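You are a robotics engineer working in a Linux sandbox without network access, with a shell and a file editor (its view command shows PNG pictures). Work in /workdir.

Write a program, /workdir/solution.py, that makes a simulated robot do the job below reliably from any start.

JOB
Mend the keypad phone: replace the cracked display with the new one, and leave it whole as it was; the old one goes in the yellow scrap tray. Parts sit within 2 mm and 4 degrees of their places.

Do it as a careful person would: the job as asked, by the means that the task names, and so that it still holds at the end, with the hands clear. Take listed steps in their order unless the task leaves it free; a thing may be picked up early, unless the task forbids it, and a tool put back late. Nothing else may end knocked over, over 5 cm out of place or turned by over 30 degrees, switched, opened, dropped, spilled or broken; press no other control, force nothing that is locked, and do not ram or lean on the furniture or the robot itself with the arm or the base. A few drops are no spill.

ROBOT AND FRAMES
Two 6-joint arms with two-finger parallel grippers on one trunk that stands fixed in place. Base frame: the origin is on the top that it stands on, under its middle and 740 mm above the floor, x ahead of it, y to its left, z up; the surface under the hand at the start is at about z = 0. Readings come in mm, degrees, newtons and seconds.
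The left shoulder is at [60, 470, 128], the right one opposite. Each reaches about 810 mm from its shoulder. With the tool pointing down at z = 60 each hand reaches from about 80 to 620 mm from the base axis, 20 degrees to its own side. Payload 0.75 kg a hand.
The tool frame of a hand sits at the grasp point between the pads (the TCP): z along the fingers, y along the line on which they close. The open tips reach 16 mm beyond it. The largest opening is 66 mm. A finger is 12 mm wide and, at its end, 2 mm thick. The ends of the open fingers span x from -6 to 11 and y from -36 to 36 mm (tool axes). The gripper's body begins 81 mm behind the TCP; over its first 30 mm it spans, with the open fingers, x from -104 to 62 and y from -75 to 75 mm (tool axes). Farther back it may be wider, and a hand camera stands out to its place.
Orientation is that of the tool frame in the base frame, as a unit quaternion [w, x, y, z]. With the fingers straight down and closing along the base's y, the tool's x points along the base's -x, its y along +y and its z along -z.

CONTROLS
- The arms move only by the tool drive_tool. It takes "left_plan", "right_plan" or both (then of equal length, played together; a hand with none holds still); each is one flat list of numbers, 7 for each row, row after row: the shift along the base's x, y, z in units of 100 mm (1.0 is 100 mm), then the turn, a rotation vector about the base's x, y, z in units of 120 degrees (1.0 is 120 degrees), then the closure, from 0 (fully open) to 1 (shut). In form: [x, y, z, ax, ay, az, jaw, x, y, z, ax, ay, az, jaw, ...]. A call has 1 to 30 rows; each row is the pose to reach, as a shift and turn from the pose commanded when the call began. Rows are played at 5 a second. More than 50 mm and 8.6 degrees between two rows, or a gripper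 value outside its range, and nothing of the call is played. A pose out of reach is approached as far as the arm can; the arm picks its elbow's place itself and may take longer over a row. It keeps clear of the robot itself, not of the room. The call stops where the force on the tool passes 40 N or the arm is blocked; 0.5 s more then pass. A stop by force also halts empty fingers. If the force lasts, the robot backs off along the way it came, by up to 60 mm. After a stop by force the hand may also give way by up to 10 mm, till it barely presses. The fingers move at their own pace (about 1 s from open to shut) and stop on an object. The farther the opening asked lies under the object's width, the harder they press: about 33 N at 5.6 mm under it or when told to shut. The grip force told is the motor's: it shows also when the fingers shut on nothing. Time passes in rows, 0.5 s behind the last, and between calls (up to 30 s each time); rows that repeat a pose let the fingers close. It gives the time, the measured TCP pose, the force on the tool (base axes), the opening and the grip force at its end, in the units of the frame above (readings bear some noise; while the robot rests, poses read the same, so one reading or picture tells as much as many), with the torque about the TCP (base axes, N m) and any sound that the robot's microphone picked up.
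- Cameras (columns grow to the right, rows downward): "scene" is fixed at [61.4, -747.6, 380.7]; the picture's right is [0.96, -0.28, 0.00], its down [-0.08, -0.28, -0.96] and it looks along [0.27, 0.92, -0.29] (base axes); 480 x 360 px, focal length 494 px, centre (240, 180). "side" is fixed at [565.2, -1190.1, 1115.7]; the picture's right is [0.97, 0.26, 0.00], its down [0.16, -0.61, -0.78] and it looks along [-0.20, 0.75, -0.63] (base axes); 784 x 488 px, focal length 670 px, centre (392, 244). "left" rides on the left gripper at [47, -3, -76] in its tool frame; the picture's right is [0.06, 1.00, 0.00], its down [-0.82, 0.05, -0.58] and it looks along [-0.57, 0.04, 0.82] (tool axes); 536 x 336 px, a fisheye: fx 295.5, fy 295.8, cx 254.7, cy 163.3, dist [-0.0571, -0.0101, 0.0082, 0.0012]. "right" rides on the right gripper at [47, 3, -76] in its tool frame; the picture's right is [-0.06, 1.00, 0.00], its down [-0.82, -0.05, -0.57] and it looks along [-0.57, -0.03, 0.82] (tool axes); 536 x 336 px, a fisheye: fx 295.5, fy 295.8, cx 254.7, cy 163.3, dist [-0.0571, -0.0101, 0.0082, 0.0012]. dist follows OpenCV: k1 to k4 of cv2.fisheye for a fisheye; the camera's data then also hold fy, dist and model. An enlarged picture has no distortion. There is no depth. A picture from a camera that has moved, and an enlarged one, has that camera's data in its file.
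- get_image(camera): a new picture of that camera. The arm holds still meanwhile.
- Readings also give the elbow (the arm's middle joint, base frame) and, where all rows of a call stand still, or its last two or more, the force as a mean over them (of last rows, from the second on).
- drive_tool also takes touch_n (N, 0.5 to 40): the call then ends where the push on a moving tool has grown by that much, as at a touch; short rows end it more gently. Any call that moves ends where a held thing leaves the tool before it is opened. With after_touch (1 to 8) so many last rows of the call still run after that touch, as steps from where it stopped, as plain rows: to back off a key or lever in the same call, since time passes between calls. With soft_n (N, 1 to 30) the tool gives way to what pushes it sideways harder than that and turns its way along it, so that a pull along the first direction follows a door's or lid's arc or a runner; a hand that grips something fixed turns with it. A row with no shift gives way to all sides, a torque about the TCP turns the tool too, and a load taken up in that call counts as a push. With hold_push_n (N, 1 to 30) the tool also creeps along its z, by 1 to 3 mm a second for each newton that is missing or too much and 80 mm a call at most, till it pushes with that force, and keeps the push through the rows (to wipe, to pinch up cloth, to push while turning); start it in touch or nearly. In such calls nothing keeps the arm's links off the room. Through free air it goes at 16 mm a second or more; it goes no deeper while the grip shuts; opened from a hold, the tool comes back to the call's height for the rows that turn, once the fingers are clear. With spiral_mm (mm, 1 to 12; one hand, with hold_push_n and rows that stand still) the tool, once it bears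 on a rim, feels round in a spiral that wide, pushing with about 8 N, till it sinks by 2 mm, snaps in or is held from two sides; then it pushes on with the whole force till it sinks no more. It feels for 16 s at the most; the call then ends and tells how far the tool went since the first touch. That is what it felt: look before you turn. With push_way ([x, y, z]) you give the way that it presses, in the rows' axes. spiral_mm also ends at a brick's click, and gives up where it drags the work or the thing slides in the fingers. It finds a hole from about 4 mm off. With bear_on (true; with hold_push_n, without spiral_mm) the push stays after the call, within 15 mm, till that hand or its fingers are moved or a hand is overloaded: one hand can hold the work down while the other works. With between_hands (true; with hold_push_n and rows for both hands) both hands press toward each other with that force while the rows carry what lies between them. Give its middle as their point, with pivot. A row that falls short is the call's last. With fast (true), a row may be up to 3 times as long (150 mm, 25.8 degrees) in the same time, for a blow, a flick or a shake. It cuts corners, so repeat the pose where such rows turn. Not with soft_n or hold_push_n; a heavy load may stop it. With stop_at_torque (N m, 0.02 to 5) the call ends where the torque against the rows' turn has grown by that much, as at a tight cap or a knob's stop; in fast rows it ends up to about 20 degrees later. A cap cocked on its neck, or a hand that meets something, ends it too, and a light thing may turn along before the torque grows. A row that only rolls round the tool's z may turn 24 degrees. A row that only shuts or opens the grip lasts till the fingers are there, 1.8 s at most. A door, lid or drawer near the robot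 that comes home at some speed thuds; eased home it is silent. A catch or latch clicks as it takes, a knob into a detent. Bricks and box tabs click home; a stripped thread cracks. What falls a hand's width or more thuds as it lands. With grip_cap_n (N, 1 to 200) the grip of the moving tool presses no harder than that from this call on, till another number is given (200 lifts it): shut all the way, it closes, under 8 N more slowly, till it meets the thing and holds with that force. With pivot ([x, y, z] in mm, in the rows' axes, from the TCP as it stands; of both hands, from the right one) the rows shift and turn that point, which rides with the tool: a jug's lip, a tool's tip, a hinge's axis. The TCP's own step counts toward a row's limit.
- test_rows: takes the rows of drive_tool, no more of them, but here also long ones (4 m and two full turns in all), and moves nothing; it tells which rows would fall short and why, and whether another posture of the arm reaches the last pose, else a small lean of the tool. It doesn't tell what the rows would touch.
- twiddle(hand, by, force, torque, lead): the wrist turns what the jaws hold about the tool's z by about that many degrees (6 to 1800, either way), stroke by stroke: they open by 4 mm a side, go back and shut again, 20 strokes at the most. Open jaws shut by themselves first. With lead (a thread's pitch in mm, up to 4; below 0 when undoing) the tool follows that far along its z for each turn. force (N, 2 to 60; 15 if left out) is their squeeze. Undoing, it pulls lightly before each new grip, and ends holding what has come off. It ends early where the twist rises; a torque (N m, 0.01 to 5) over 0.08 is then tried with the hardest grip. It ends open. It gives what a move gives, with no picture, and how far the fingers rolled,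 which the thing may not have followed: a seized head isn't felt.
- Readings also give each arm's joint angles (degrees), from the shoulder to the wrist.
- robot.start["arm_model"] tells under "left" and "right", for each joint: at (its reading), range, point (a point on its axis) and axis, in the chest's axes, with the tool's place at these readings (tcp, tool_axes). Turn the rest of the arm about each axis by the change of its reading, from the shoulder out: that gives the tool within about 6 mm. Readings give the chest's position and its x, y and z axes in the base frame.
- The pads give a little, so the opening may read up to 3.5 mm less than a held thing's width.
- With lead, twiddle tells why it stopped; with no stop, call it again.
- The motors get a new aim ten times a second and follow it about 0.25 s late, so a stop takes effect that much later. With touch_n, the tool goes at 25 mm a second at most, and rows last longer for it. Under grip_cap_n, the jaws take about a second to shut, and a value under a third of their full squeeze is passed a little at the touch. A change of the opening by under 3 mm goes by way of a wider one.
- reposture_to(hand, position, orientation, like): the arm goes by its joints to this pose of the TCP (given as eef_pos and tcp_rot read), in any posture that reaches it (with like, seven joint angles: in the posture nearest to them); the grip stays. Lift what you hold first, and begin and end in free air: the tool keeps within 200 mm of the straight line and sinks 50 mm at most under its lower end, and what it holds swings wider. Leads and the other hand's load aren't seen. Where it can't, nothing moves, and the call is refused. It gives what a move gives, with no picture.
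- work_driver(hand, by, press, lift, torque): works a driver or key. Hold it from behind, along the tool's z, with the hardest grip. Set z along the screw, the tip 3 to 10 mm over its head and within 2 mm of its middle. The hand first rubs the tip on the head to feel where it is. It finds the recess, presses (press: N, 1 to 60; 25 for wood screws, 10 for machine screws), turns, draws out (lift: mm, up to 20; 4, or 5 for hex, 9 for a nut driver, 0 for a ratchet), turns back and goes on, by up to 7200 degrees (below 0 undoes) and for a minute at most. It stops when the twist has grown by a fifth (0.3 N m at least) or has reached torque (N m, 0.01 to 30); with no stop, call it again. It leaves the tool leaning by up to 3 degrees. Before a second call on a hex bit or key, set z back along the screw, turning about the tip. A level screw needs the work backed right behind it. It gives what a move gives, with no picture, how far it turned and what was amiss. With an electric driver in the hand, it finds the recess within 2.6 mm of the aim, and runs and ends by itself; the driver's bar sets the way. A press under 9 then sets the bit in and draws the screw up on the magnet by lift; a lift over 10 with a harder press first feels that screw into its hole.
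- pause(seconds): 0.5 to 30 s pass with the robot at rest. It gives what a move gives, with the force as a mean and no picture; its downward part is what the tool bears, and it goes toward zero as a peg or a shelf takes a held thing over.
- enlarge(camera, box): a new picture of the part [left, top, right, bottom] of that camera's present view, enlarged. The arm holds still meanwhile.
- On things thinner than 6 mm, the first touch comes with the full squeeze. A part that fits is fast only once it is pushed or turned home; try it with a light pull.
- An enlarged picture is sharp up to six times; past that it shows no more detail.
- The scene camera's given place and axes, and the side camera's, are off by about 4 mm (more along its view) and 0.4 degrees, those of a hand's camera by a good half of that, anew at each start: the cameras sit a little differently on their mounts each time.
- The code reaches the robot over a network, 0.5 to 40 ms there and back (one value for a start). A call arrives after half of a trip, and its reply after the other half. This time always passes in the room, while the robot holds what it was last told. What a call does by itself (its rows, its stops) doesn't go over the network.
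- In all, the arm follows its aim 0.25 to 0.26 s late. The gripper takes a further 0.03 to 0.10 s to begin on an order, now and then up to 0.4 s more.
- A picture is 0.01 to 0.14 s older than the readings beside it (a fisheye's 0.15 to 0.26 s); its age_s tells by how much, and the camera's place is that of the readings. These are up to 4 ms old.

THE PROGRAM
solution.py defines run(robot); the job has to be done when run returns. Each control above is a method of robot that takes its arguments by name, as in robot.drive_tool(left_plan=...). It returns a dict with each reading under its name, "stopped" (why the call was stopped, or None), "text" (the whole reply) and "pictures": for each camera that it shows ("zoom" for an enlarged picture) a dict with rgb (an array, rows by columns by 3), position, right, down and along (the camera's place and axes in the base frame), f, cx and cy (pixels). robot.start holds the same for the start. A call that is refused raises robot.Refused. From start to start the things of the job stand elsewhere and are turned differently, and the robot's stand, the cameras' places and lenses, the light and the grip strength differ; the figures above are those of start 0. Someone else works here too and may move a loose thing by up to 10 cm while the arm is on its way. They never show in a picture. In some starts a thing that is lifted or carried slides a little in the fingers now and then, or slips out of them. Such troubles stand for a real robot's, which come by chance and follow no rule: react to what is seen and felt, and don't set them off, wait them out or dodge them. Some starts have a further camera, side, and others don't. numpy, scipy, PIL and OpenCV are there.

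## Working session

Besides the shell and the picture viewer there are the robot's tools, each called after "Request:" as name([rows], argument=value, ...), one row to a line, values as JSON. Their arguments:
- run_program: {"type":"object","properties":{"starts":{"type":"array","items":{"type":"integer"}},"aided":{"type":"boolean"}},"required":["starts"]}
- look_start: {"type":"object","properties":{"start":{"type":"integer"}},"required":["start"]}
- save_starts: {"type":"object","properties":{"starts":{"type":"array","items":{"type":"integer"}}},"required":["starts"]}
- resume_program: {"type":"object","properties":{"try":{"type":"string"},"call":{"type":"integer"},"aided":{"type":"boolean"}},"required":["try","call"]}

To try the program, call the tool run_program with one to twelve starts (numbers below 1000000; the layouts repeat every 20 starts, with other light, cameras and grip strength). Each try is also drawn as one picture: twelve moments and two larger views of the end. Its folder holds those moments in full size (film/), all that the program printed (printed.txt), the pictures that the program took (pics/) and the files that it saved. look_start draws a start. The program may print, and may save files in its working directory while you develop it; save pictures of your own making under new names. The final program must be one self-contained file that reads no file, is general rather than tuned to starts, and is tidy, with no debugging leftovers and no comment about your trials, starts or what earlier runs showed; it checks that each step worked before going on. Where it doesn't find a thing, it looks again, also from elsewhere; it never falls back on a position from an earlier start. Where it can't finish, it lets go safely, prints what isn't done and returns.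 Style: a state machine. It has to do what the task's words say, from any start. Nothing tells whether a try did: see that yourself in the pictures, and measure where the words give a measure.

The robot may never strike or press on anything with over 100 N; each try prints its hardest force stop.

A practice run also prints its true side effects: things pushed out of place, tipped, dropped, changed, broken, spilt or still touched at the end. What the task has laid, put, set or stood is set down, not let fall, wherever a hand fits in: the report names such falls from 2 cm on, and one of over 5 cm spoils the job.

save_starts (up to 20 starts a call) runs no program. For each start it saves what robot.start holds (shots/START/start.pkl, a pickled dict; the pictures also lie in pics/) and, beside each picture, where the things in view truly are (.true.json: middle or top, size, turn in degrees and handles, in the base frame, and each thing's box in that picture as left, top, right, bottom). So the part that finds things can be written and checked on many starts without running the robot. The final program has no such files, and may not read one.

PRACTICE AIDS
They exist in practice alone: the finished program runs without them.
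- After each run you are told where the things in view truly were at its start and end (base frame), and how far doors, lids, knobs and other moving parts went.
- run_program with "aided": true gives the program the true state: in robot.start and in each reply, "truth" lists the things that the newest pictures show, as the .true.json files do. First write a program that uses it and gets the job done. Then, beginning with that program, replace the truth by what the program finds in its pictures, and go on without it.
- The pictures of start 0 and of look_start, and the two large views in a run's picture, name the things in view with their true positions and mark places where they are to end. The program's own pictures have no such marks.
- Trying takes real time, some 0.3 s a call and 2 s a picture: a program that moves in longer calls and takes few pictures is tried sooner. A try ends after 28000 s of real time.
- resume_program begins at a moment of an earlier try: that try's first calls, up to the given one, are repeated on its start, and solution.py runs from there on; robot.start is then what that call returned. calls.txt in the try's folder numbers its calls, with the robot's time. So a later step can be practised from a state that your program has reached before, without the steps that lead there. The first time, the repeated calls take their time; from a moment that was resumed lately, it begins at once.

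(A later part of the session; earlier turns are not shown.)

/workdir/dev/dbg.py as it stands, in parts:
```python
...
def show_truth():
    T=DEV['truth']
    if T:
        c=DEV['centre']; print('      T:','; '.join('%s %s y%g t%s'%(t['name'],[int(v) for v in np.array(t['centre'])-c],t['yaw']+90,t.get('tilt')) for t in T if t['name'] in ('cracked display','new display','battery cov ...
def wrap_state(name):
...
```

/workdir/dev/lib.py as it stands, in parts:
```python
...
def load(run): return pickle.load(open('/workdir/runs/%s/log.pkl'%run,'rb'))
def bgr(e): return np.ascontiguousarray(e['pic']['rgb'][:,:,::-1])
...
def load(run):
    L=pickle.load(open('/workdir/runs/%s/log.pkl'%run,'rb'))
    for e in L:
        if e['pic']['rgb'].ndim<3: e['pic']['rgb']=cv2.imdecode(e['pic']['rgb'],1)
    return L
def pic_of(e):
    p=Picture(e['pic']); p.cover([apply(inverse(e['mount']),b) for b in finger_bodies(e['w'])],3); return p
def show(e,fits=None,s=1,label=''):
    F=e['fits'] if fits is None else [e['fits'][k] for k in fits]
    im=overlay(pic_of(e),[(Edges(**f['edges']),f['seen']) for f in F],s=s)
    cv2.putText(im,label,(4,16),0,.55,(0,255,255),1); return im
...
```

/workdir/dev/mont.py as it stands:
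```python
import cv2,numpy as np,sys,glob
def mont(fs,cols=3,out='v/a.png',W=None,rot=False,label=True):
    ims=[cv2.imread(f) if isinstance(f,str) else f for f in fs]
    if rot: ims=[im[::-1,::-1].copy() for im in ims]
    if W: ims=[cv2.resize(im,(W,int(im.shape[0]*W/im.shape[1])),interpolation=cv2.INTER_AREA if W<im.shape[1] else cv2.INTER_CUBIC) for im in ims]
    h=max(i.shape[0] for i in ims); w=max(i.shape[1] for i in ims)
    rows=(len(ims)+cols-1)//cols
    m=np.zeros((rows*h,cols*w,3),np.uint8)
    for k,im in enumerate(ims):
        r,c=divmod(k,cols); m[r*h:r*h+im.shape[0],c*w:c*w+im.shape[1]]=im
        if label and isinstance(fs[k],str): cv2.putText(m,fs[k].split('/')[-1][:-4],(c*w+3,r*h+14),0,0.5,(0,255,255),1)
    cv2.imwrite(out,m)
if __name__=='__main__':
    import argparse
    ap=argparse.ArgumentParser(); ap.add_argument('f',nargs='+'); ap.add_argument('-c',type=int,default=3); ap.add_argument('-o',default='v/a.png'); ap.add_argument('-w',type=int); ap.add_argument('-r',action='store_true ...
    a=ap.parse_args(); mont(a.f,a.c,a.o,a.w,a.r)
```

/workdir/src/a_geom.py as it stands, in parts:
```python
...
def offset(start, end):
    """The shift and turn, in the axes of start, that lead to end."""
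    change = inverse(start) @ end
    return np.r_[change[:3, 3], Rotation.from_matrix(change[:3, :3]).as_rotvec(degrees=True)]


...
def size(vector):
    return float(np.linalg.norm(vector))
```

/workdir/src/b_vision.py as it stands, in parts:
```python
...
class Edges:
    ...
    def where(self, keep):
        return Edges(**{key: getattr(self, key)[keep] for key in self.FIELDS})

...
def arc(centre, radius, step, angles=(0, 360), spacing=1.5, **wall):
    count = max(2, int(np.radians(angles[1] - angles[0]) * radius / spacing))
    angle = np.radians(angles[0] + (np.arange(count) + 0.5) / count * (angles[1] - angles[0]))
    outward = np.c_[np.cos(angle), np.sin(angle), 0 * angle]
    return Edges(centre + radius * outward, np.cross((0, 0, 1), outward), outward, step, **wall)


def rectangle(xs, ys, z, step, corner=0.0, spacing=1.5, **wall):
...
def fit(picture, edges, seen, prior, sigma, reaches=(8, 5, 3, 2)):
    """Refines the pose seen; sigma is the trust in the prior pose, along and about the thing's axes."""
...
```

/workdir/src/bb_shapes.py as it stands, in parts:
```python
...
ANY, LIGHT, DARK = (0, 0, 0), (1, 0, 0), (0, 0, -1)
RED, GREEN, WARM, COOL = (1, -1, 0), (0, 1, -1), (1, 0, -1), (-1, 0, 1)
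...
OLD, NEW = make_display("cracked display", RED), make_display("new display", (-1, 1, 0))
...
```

```bash
cd /workdir && grep -h "T:\|Setback\|^[A-Z]\|>>" runs/020_start2/printed.txt | cut -c1-215 | sed 's/ err .*//; s/new display/new/; s/circuit board/board/; s/block battery/bat/; s/battery frame/frame/; s/battery cover/cover/g; s/cracked display/old/; s/scrap tray/tray/' | grep -v "^FIND_GOAL\|^PUSH" | head -70
```

```text
MAKE_ROOM cover t=0
FIND_JIG cover t=4
FIND_PART cover t=26
      T: new [-30, 190, 14] y0 t0; cover [0, 0, 29] y0 t0; tray [105, 215, 12] y0 t0
PICK cover t=30
      >> 46.6 ['heard: pop']
      T: new [-30, 190, 14] y0 t0; cover [0, 0, 48] y0 t0; tray [105, 215, 12] y0 t0
LAY cover t=47
CHECK cover t=60
      T: new [-30, 190, 14] y0 t0; board [0, 0, 29] y0 t0; bat [0, -19, 31] y0 t0; frame [0, -17, 30] y0 t0; cover [-83, 16, 7] y0 t0; tray [105, 215, 12] y0 t0
FIND_PART board with frame and battery t=71
      T: new [-30, 190, 14] y0 t0; board [0, 0, 29] y0 t0; bat [0, -19, 31] y0 t0; frame [0, -17, 30] y0 t0; cover [-83, 16, 7] y0 t0; tray [105, 215, 12] y0 t0
PICK board with frame and battery t=75
      >> 96.3 ['heard: pop']
      T: new [-30, 190, 14] y0 t0; board [-1, 1, 41] y0 t0; bat [-1, -19, 43] y0 t0; frame [-1, -17, 41] y0 t0; cover [-83, 16, 7] y0 t0; tray [105, 215, 12] y0 t0
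LAY board with frame and battery t=96
CHECK board with frame and battery t=110
      T: new [-30, 190, 14] y0 t0; board [147, 26, 3] y0 t0; bat [147, 6, 5] y0 t0; frame [147, 8, 3] y0 t0; cover [-83, 16, 7] y0 t0; tray [105, 215, 12] y0 t0
FIND_PART old t=128
      T: new [-30, 190, 14] y0 t0; cover [-83, 16, 7] y0 t0; old [0, 26, 24] y0 t0; tray [105, 215, 12] y0 t0
PICK old t=135
      T: new [-30, 190, 14] y0 t0; cover [-83, 16, 7] y0 t0; old [0, 26, 38] y0 t0; tray [105, 215, 12] y0 t0
LAY old t=149
CHECK old t=162
      T: new [-30, 190, 14] y0 t0; board [147, 26, 3] y0 t0; bat [147, 6, 5] y0 t0; frame [147, 8, 3] y0 t0; cover [-83, 16, 7] y0 t0; old [116, 216, 6] y0 t0; s
FIND_PART new t=168
      T: new [-30, 190, 14] y0 t0; board [147, 26, 3] y0 t0; cover [-83, 16, 7] y0 t0; tray [110, 214, 12] y0 t0
PICK new t=181
      T: new [-30, 190, 29] y0 t0; board [147, 26, 3] y0 t0; bat [147, 6, 5] y0 t0; frame [147, 8, 3] y0 t0; cover [-83, 16, 7] y0 t0; tray [110, 214, 12] y0 t0
FIT_IN new t=195
Setback: the new did not go into its seat
RECOVER new t=276
      >> 277.6 ["stopped in row 4 (left hand): the force on the tool changed by as much as was asked; the commanded pose now lies on the row's line, as far along as the tool got"]
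FIND_PART new t=285
      T: new [0, 26, 24] y0 t0; cover [-83, 16, 7] y0 t0; tray [110, 214, 12] y0 t0
PICK new t=288
      T: new [-1, 27, 38] y0 t0; cover [-83, 16, 7] y0 t0; tray [110, 214, 12] y0 t0
FIT_IN new t=300
Setback: the new did not go into its seat
RECOVER new t=376
      >> 377.2 ["stopped in row 5 (left hand): the force on the tool changed by as much as was asked; the commanded pose now lies on the row's line, as far along as the tool got"]
FIND_PART new t=384
      T: new [0, 26, 24] y0 t0; cover [-83, 16, 7] y0 t0; tray [110, 214, 12] y0 t0
PICK new t=388
      T: new [0, 25, 38] y0 t0; cover [-83, 16, 7] y0 t0; tray [110, 214, 12] y0 t0
FIT_IN new t=400
CHECK new t=423
      T: new [0, 26, 24] y0 t0; cover [-83, 16, 7] y0 t0; tray [110, 214, 12] y0 t0
FIND_PART board with frame and battery t=427
      T: new [0, 26, 24] y0 t0; board [147, 26, 3] y0 t0; bat [147, 6, 5] y0 t0; frame [147, 8, 3] y0 t0; cover [-83, 16, 7] y0 t0; tray [110, 214, 12] y0 t0
PICK board with frame and battery t=432
      T: new [0, 26, 24] y0 t0; board [145, 26, 14] y0 t0; bat [144, 6, 16] y0 t0; frame [145, 8, 14] y0 t0; cover [-83, 16, 7] y0 t0; tray [110, 214, 12] y0 t0
FIT_IN board with frame and battery t=446
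      >> 458.3 ['heard: snap']
CHECK board with frame and battery t=462
      T: new [0, 26, 24] y0 t0; board [0, 0, 29] y0 t0; bat [0, -20, 31] y0 t0; frame [0, -17, 30] y0 t0; cover [-83, 16, 7] y0 t0; tray [110, 214, 12] y0 t0
FIND_PART cover t=468
      T: new [0, 26, 24] y0 t0; board [0, 0, 29] y0 t0; bat [0, -20, 31] y0 t0; frame [0, -17, 30] y0 t0; cover [-83, 16, 7] y0 t0; tray [110, 214, 12] y0 t0
PICK cover t=471
      T: new [0, 26, 24] y0 t0; board [0, 0, 29] y0 t0; bat [0, -20, 31] y0 t0; frame [0, -17, 30] y0 t0; cover [-85, 15, 27] y0 t0; tray [110, 214, 12] y0 t0
FIT_IN cover t=484
      >> 499.9 ['heard: snap']
CHECK cover t=504
      T: new [0, 26, 24] y0 t0; cover [0, 0, 29] y0 t0; tray [110, 214, 12] y0 t0
WITHDRAW  t=509
END t=512 steps left 0, pictures 142
```

```bash
cd /workdir && awk '/^PICK new/,/^Setback/' runs/020_start2/printed.txt | cut -c1-130 | grep -v "T:" | head -48; echo; awk '/^PICK board/,/^Setback/' runs/020_start4/printed.txt | cut -c1-130 | head -16; awk '/^LAY crack/,/^CHECK/' runs/020_start2/printed.txt | cut -c1-130; grep "scrap tra" runs/020_start2/printed.txt | grep "#" | cut -c1-100
```

```text
PICK new display t=181 err [ 6.96 -5.16 -0.25  2.78  2.34  0.09]
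    go 186.4 [-18.95 193.6   58.  ] miss [-0.   -0.28 -1.   -0.11  0.47 -0.06] F [-1.7  2.6 -0.7] w 43.8
    go 188.6 [-18.95 193.6   27.84] miss [-0.1  -0.18  1.06 -0.19  0.22 -0.14] F [0.3 1.2 1.4] w 43.8
      #25 new displ n141 s0.88 at [-19.94 192.99  11.95   0.96  -0.69  -0.1 ]
    go 190.9 [-19.95 192.98  12.95] miss [-0.63  0.45  0.38 -0.01  0.11 -0.47] F [-0.3 -1.2  0.7] w 43.8
    go 194.8 [-19.9  193.57  26.81] miss [-0.2   0.3   1.7  -0.16 -0.16 -0.16] F [ 0.1  0.9 -2. ] w 34.2
      #26 new displ n137 s0.99 at [-19.99 193.46  27.7    0.35  -0.89  -0.34]
FIT_IN new display t=195 err [ 6.96 -5.16 -0.25  2.78  2.34  0.09]
    go 196.6 [-20.03 193.83  37.8 ] miss [ 0.1  -0.4   2.2  -0.16 -0.17  0.16] F [-1.  -0.2 -2.2] w 34.2
    go 200.8 [-0.02 26.38 37.8 ] miss [-1.76 -0.12 -4.83  0.16 -0.33  0.33] F [-1.3  3.4 -1.5] w 34.2
    go 202.1 [-0.02 26.38 31.8 ] miss [ 0.14  0.18 -0.63  0.31 -0.15 -0.24] F [-3.5  3.2 -0.3] w 34.2
      #27 new displ n129 s0.93 at [ 0.22 26.59 30.79  0.48 -0.09 -0.2 ]
      #27 jig n174 s0.97 at [ 0.12  0.1   0.02 -0.11  0.04 -0.01]
    go 204.5 [-0.03 26.04 21.1 ] miss [ 1.21 -0.13  2.58  0.35 -0.19 -0.26] F [-0.8 -0.4  9.2] w 34.2
      #28 new displ n132 s0.96 at [ 1.28 25.87 23.68  0.01 -0.98 -0.24]
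      #28 jig n144 s0.97 at [-0.32  0.02 -0.25  0.06  0.03  0.12]
    go 206.3 [-1.36 26.14 20.31] miss [ 2.77 -0.32  3.61 -0.1  -0.63 -0.51] F [ 1.9 -2.2  5.4] w 34.2
      #29 new displ n130 s0.94 at [ 1.65 25.56 23.88 -0.19 -1.7  -0.17]
      #29 jig n145 s0.98 at [-0.03 -0.22  0.17 -0.07 -0.03  0.02]
    go 208.3 [-2.73 26.35 20.14] miss [ 4.09 -0.29  3.43 -0.02 -0.76 -0.68] F [1.5 0.  9.3] w 34.2
      #30 new displ n131 s0.95 at [ 1.65 25.75 23.56 -0.07 -1.96 -0.18]
      #30 jig n145 s0.98 at [-0.03 -0.02 -0.13  0.   -0.06 -0.06]
    go 210.3 [-4.04 26.53 20.09] miss [ 5.15 -0.47  3.81 -0.19 -0.87 -0.73] F [ 3.6 -1.4  6.2] w 34.2
      #31 new displ n128 s0.93 at [ 1.43 25.66 23.9  -0.08 -2.11 -0.16]
      #31 jig n147 s0.99 at [-0.07 -0.15  0.29  0.01  0.14 -0.16]
    go 212.3 [-4.04 26.62 20.01] miss [ 4.96 -0.42  3.5  -0.26 -1.1  -0.41] F [ 2.9 -1.2  8.5] w 34.2
      #32 new displ n130 s0.94 at [ 1.28 25.77 23.48 -0.12 -2.34  0.15]
      #32 jig n147 s0.99 at [ 0.18 -0.03 -0.05 -0.02 -0.12  0.11]
    go 214.3 [-4.03 26.74 19.94] miss [ 4.7  -0.43  3.62 -0.24 -0.99 -0.16] F [1.8 1.1 7.9] w 34.2
      #33 new displ n128 s0.93 at [ 0.98 25.92 23.58 -0.11 -2.26  0.36]
      #33 jig n147 s0.99 at [ 0.    0.01  0.02 -0.05  0.02  0.06]
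    go 216.2 [-4.01 26.79 19.98] miss [ 3.41 -0.13  2.88 -0.2  -0.67 -0.29] F [ 2.8 -1.   7.5] w 34.2
      #34 new displ n133 s0.96 at [-0.33 26.3  22.83  0.02 -2.15  0.04]
      #34 jig n146 s0.99 at [-0.11  0.33 -0.15  0.08 -0.06 -0.04]
    go 218.1 [-0.08 26.12 31.02] miss [ 0.81  0.17 -0.35  0.17 -0.46 -0.21] F [-2.1  1.8 -0.9] w 34.2
      #35 new displ n128 s0.93 at [ 0.95 26.33 30.69  0.59 -0.25 -0.23]
      #35 jig n166 s0.93 at [ 0.48  0.27 -0.08  0.16  0.   -0.01]
    go 220.5 [-0.06 25.96 20.69] miss [ 0.28 -0.06  2.17  0.21 -0.15 -0.22] F [-1.9  1.4  6.3] w 34.2
      #36 new displ n132 s0.95 at [ 0.33 25.78 22.95 -1.3  -0.38 -0.23]
      #36 jig n147 s1.00 at [ 0.24  0.04 -0.12  0.07 -0.03  0.13]
    go 222.2 [-0.21 26.15 19.03] miss [ 0.25 -0.24  3.82 -0.1  -0.05 -0.38] F [-0.3  0.8 11.3] w 34.2
      #37 new displ n127 s0.92 at [ 0.12 25.71 22.96 -1.54 -0.32 -0.18]
      #37 jig n147 s1.00 at [-0.13 -0.07  0.07 -0.14  0.16 -0.05]
    go 224.1 [-0.35 26.36 18.95] miss [ 0.6  -0.37  3.79 -0.12 -0.05 -0.17] F [-1.9  2.3  8.9] w 34.2
      #38 new displ n132 s0.96 at [ 0.31 25.83 22.92 -0.93 -0.23  0.08]
      #38 jig n145 s0.99 at [ 0.08  0.11  0.03  0.05 -0.04  0.  ]
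    go 225.9 [-0.54 26.57 18.87] miss [ 0.65 -0.75  3.82 -0.24 -0.26 -0.11] F [0.  1.6 6.3] w 34.2
      #39 new displ n133 s0.96 at [ 0.21 25.63 22.88 -0.91 -0.43  0.06]

PICK board with frame and battery t=71 err [-2.95  2.7  -0.73 -1.55 -0.59 -0.09]
    go 75.2 [ -0.01 -12.41  58.  ] miss [-0.76  0.87 -1.15  0.33 -0.14  0.03] F [-1.1  4.6  0.5] w 50.1
    go 77.2 [ -0.01 -12.41  39.05] miss [ 1.74  0.27 -1.    0.33 -0.14  0.03] F [-0.5  0.5  0.4] w 50.1
      #12 jig n97 s0.76 at [ 1.68  2.14  2.92  0.26 -0.21  0.06]
      #12 board wit n212 s0.92 at [ 1.17 -2.37 22.73 -0.6   0.08 -0.19]
    go 79.7 [  1.13 -14.38  18.  ] miss [ 1.15  0.6   0.9   0.34 -0.13 -0.25] F [-0.2 -0.4  4.8] w 50.1
    go 81.2 [  1.13 -14.38  15.  ] miss [ 0.95  0.5  -0.4   0.19  0.04 -0.01] F [ 0.5  0.3 -0.2] w 50.1
    go 82.5 [  1.13 -14.38  12.  ] miss [ 0.45  0.6  -1.2  -0.06 -0.2  -0.09] F [1.2 0.5 1.6] w 50.1
    go 85.3 [  1.13 -14.38  34.  ] miss [ 0.75 -0.2  -0.2  -0.15 -0.28 -0.25] F [-0.1  0.5 -2. ] w 50.1
    go 87.6 [  1.13 -14.38  18.  ] miss [ 0.45  0.7  -0.7  -0.15 -0.28 -0.25] F [ 0.1 -1.   1.2] w 50.1
    go 88.9 [  1.13 -14.38  15.  ] miss [ 0.35 -0.1  -0.4  -0.15 -0.28 -0.17] F [-0.1  2.3  0.8] w 50.1
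    go 90.2 [  1.13 -14.38  12.  ] miss [ 0.55  0.5  -0.9   0.27 -0.04 -0.17] F [-0.2  1.8  1.2] w 50.1
    go 92.8 [  1.13 -14.38  34.  ] miss [ 0.25  0.4  -0.5   0.11 -0.04 -0.18] F [ 0.  -0.4 -1.5] w 50.1
    go 95.1 [  1.13 -14.38  18.  ] miss [ 0.45  0.6  -0.8   0.11 -0.04 -0.18] F [-0.8 -0.8  1.8] w 50.1
    go 96.4 [  1.13 -14.38  15.  ] miss [ 0.25  0.9  -0.7   0.11 -0.04 -0.18] F [ 1.  -1.1  1.3] w 50.1
    go 97.8 [  1.13 -14.38  12.  ] miss [ 0.85  0.5  -0.6   0.26 -0.21 -0.25] F [-0.3  2.4  0.7] w 50.1
LAY cracked display t=149 err [ 6.96 -5.16 -0.25  2.78  2.34  0.09]
    go 153.8 [124.73 216.46  33.87] miss [0.36 0.37 0.78 0.23 0.24 0.21] F [-2.5  0.2 -0.2] w 34.2
      #21 cracked d n119 s0.87 at [125.08 216.53  34.39  -0.03  -0.05   0.11]
    go 156.0 [124.72 216.83  14.28] miss [-0.1   0.68  1.19  0.27  0.45 -0.21] F [ 0.5 -0.2  1.7] w 34.2
    go 158.4 [124.72 216.83   0.28] miss [ 0.6  -1.22  4.69 -0.36 -0.06 -0.05] F [-3.   1.  13.2] w 34.2
    go 162.2 [125.6  214.62  29.93] miss [ 0.9  -1.7   1.2  -0.32 -0.01  0.17] F [ 0.5 -0.3 -2.8] w 44.4
CHECK cracked display t=162 err [ 6.96 -5.16 -0.25  2.78  2.34  0.09]
      #16 scrap tra* n125 s0.84 at [122.66 221.1    2.4    0.48   0.11  -0.02]
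      #16 scrap tra* n125 s0.84 at [122.66 221.1    2.4    0.17  -0.77 179.98]
      #16 scrap tra* n125 s0.84 at [122.65 221.1    2.41   0.49   0.11  -0.02]
      #16 scrap tra* n125 s0.84 at [122.65 221.1    2.42   0.18  -0.77 179.98]
      #16 scrap tra* n125 s0.84 at [122.74 221.02   2.24   0.59  -0.05   0.06]
      #17 scrap tra n114 s0.88 at [124.77 216.47  -1.04   2.17  -1.1    0.02]
```

```bash
cd /workdir && python - <<'EOF'
exec(open('/workdir/dev/lib.py').read())
L=load('020_start3'); M=load('020_start2')
k=[i for i,e in enumerate(M) if e['state']=='fit_in']
kp=[i for i,e in enumerate(M) if e['state']=='pick' and e['held']=='new display'][0]
ims=[bgr(L[14]),bgr(L[15]),show(M[kp-1],None,1,'pre'),show(M[kp],None,1,'held'),show(M[k[3]],None,1,'fit3'),show(M[k[6]],None,1,'fit6')]
mont(ims,3,W=600)
EOF
```

```text
(no output)
```

View /workdir/v/a.png

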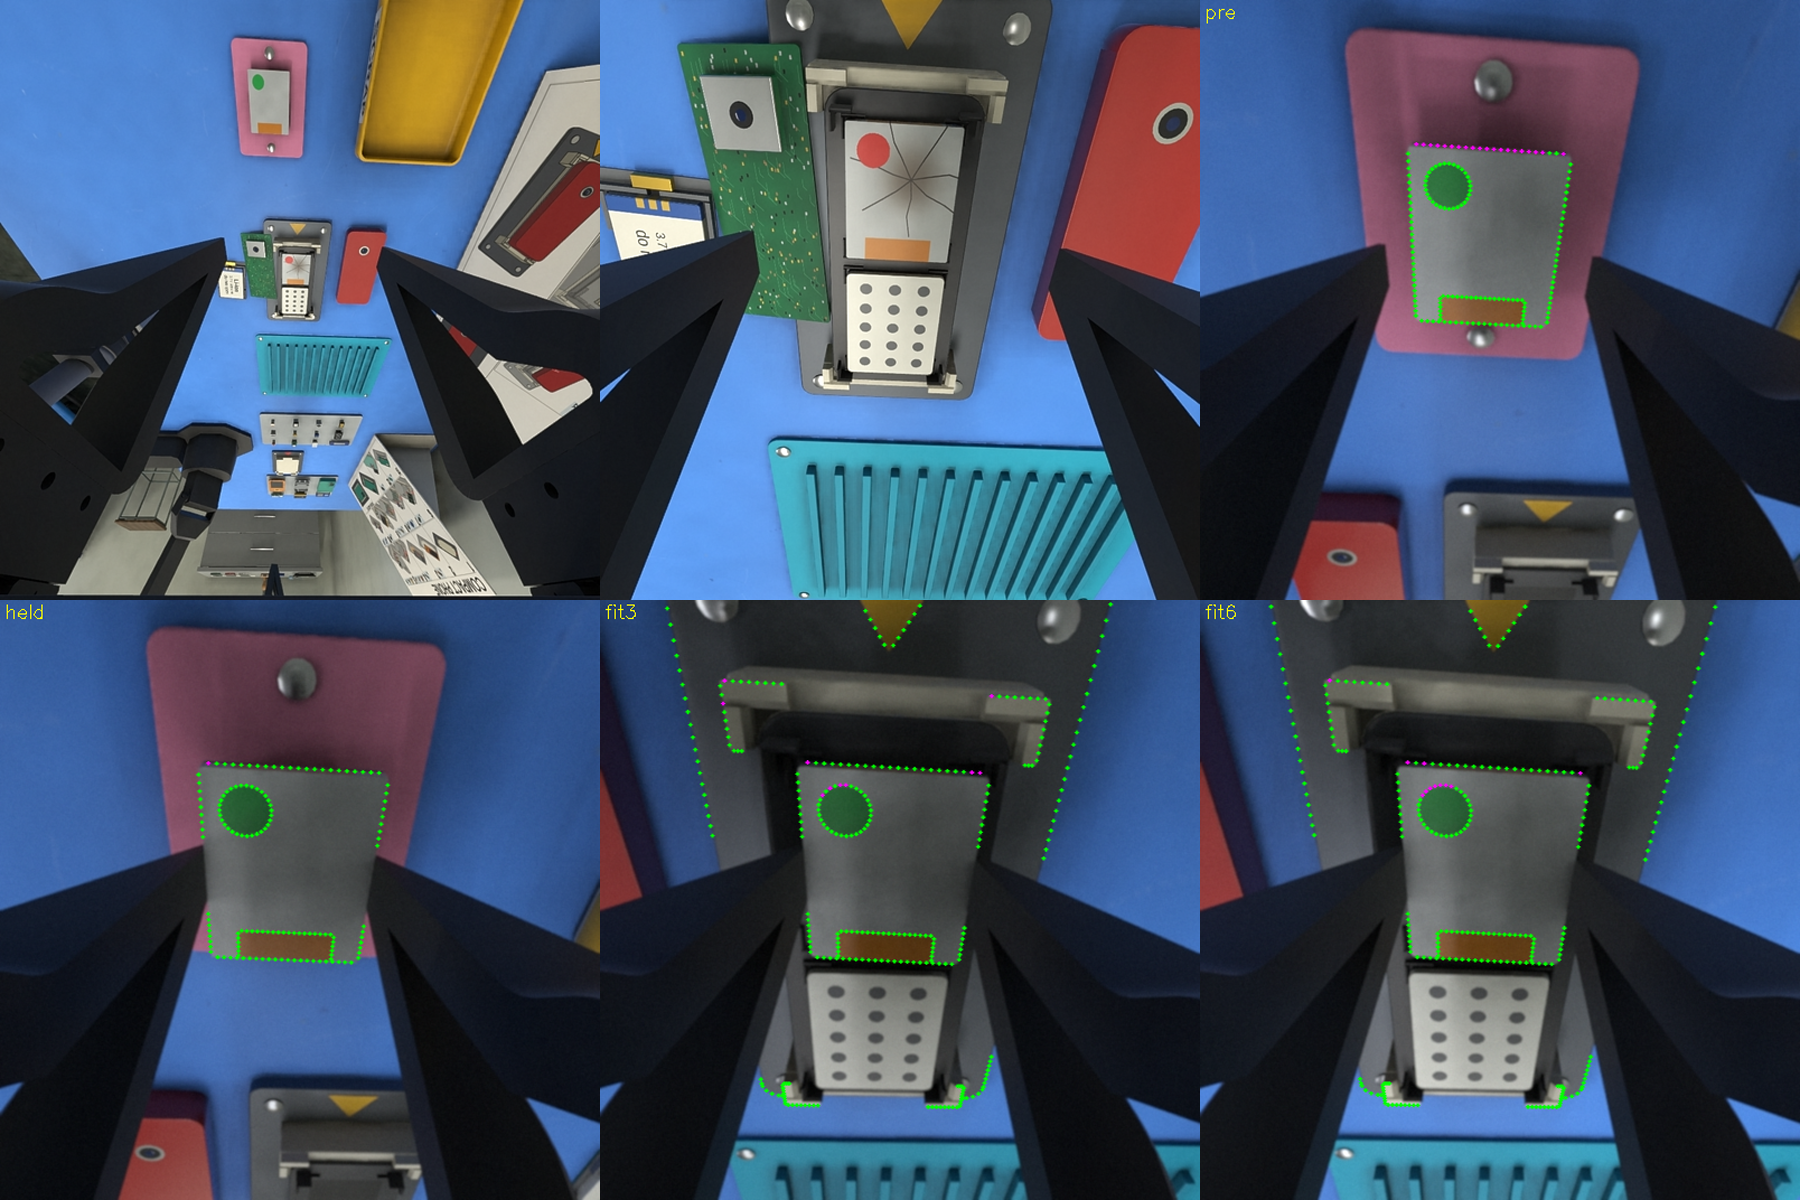

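```bash
cd /workdir && awk '/^CHECK board/,/^PICK crack/' runs/020_start2/printed.txt | cut -c1-130 | grep -v "T:\|tra\*" | head -24; python - <<'EOF'
exec(open('/workdir/dev/lib.py').read())
M=load('020_start2'); L=load('020_start4')
mont([show(M[16],[0]),show(M[17]),show(M[21]),show(M[22]),show(L[12]),show(load('020_start0')[1],[0])],3,W=560)
EOF
```

```text
CHECK board with frame and battery t=110 err [ 9.27 -5.06 -0.05  2.96  2.35  0.01]
    go 114.2 [150.89   3.66  58.  ] miss [ 0.2  -0.4  -2.49  0.23  0.25 -0.16] F [ 0.2 -0.3 -2.2] w 66.0
    go 116.5 [150.95  50.96  58.  ] miss [ 0.77 -1.89  0.05 -0.07  0.    0.05] F [ 5.4 -4.7 -0.8] w 66.0
      #15 board wit n295 s0.98 at [153.67  20.05  -0.16   0.17  -0.67  -0.29]
FIND_GOAL cracked display t=116 err [ 9.27 -5.06 -0.05  2.96  2.35  0.01]
    go 120.5 [151.62  49.21 100.  ] miss [ 0.   -0.4  -0.15  0.    0.    0.  ] F [ 0.6 -0.4 -1. ] w 66.0
    go 123.8 [ -5.71 223.41 190.  ] miss [ 1.17  1.04  8.45 -0.44 -0.58  0.25] F [ 2.2 -2.6  1.1] w 66.0
    go 128.4 [122.67 268.1   58.  ] miss [-2.63  0.33 -3.65  0.07  0.51 -0.75] F [-3.   0.2  0.1] w 66.0
      #17 scrap tra n114 s0.88 at [124.77 216.47  -1.04   2.17  -1.1    0.02]
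FIND_PART cracked display t=128 err [ 9.27 -5.06 -0.05  2.96  2.35  0.01]
    go 131.2 [120.31 268.6   58.  ] miss [-1.5   1.   -0.43  0.32  0.33  0.16] F [-0.3 -0.4 -1.1] w 66.0
    go 135.3 [ 0. 30. 58.] miss [-2.6   1.09 -3.45  0.34  0.09  0.02] F [-1.5  3.9  0.1] w 66.0
      #18 jig n241 s0.93 at [ 2.34  0.47  0.09  0.23  0.01 -0.06]
      #18 cracked d n139 s0.86 at [ 0.02 25.79 22.2   0.51 -0.66 -0.04]
PICK cracked display t=135 err [ 6.91 -5.37 -0.24  2.73  2.33  0.07]
CHECK board with frame and battery t=462 err [ 9.13 -4.77  0.06  2.76  2.3   0.02]
    go 465.3 [ -2.44 -13.47  58.  ] miss [-1.   -0.3   0.31 -0.32  0.31  0.25] F [ 1.3 -0.7 -1.9] w 66.0
    go 467.6 [-0.05 32.11 65.68] miss [-0.48 -0.92  1.77 -0.76  0.58  0.34] F [ 1.7 -4.4  0.1] w 66.0
      #131 jig n244 s0.97 at [2.64 0.53 0.68 0.04 0.09 0.06]
      #131 board wit n280 s0.93 at [-0.22 -0.2  25.79 -0.31 -0.14 -0.17]
FIND_GOAL battery cover t=468 err [ 6.43 -5.37 -0.65  2.72  2.2  -0.04]
FIND_PART battery cover t=468 err [ 6.43 -5.37 -0.65  2.72  2.2  -0.04]
    go 471.4 [-82.27  58.28  58.  ] miss [-0.83 -1.28  2.85 -0.38 -0.22 -0.22] F [ 1.5 -3.3 -0.6] w 66.0
      #132 battery c n174 s0.96 at [-83.89  19.28  -0.74  -0.37  -0.07  -0.03]
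```

View /workdir/v/a.png

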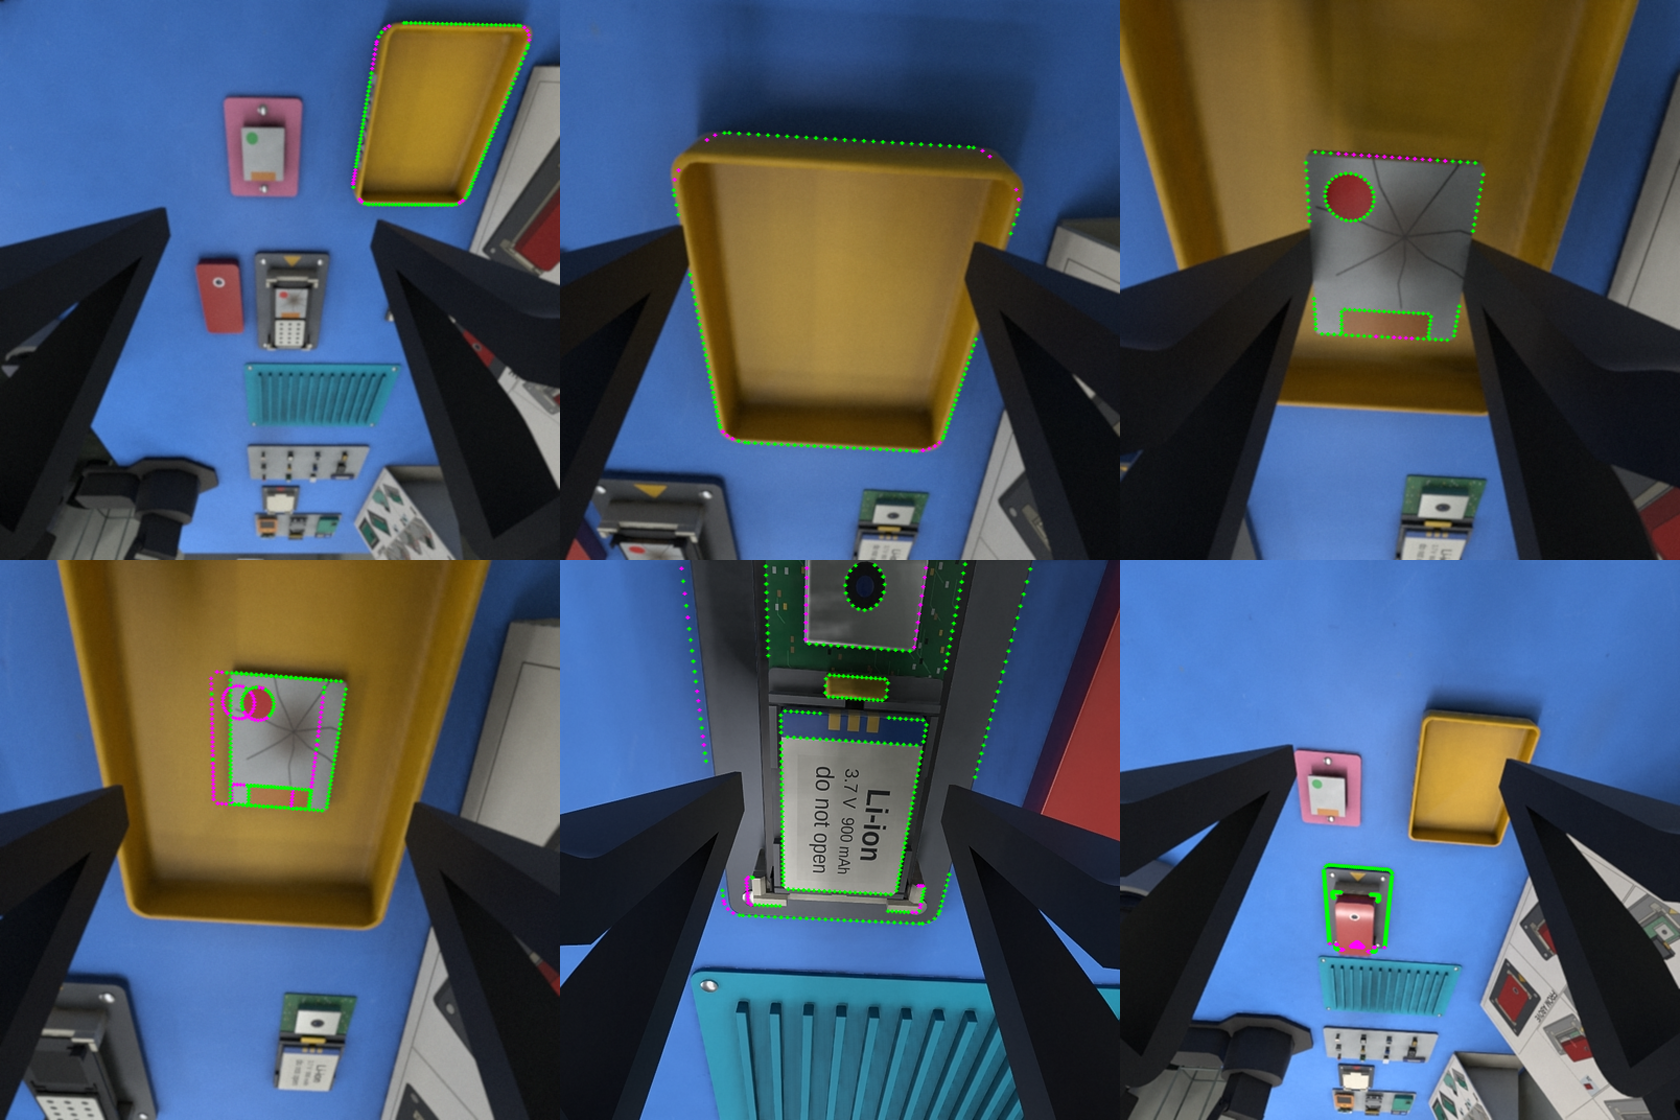

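```bash
cd /workdir && cat > dev/ev1.py <<'EOF'
exec(open('/workdir/dev/lib.py').read())
def disp(dot,foot,near=True):
    tab = rectangle((-11, 11), (-22, -14.05), 4, WARM, spacing=1.2)
    o=rectangle((-17.5, 17.5), (-22, 22), 4, ANY, 1.5, foot=foot)
    if not near: o=o.where(o.outward[:,1]<.5)
    return o + tab.where(tab.outward[:, 1] > -0.5)+ arc((-9, 14, 4), 5, dot, spacing=1.0)
R={}
for run in ('019_start0','020_start2','020_start4','020_start6'):
    for i,e in enumerate(load(run)):
        F={f['name']:f for f in e['fits']}
        if 'jig' not in F or F['jig']['share']<.85: continue
        for name,dot in (('cracked display',RED),('new display',(-1,1,0))):
            if name in F and F[name]['share']>.8 and e['state'] in('find_part','pick','check') and not e['held']:
                p=pic_of(e); J=F['jig']['seen']; s=J@OLD.seat
                if size(offset(s,F[name]['seen'])[:3])>2: continue
                for k,a in dict(f16=(1.6,),f4=(4,),f0=(0,),nonear=(4,False)).items():
                    r=fit(p,disp(dot,*a),s,s,(4,4,3,1.5,1.5,3),(5,3,2,2)); R.setdefault(k,[]).append(np.r_[offset(s,r.seen),r.share])
for k,v in R.items(): print(k,len(v),np.mean(v,0),np.std(v,0))
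EOF
python dev/ev1.py
```

```text
f16 16 [ 0.03 -0.17  0.14  0.47 -0.38 -0.05  0.88] [0.14 0.13 0.17 0.34 0.16 0.07 0.03]
f4 16 [ 0.03 -0.05  0.23  0.02 -0.19 -0.03  0.98] [0.14 0.16 0.21 0.12 0.1  0.06 0.05]
f0 16 [ 0.03 -0.16  0.14  0.42 -0.35 -0.04  0.86] [0.13 0.14 0.21 0.46 0.1  0.07 0.02]
nonear 16 [ 0.03 -0.11  0.19  0.22 -0.31 -0.04  0.99] [0.14 0.14 0.19 0.05 0.11 0.06 0.05]
```

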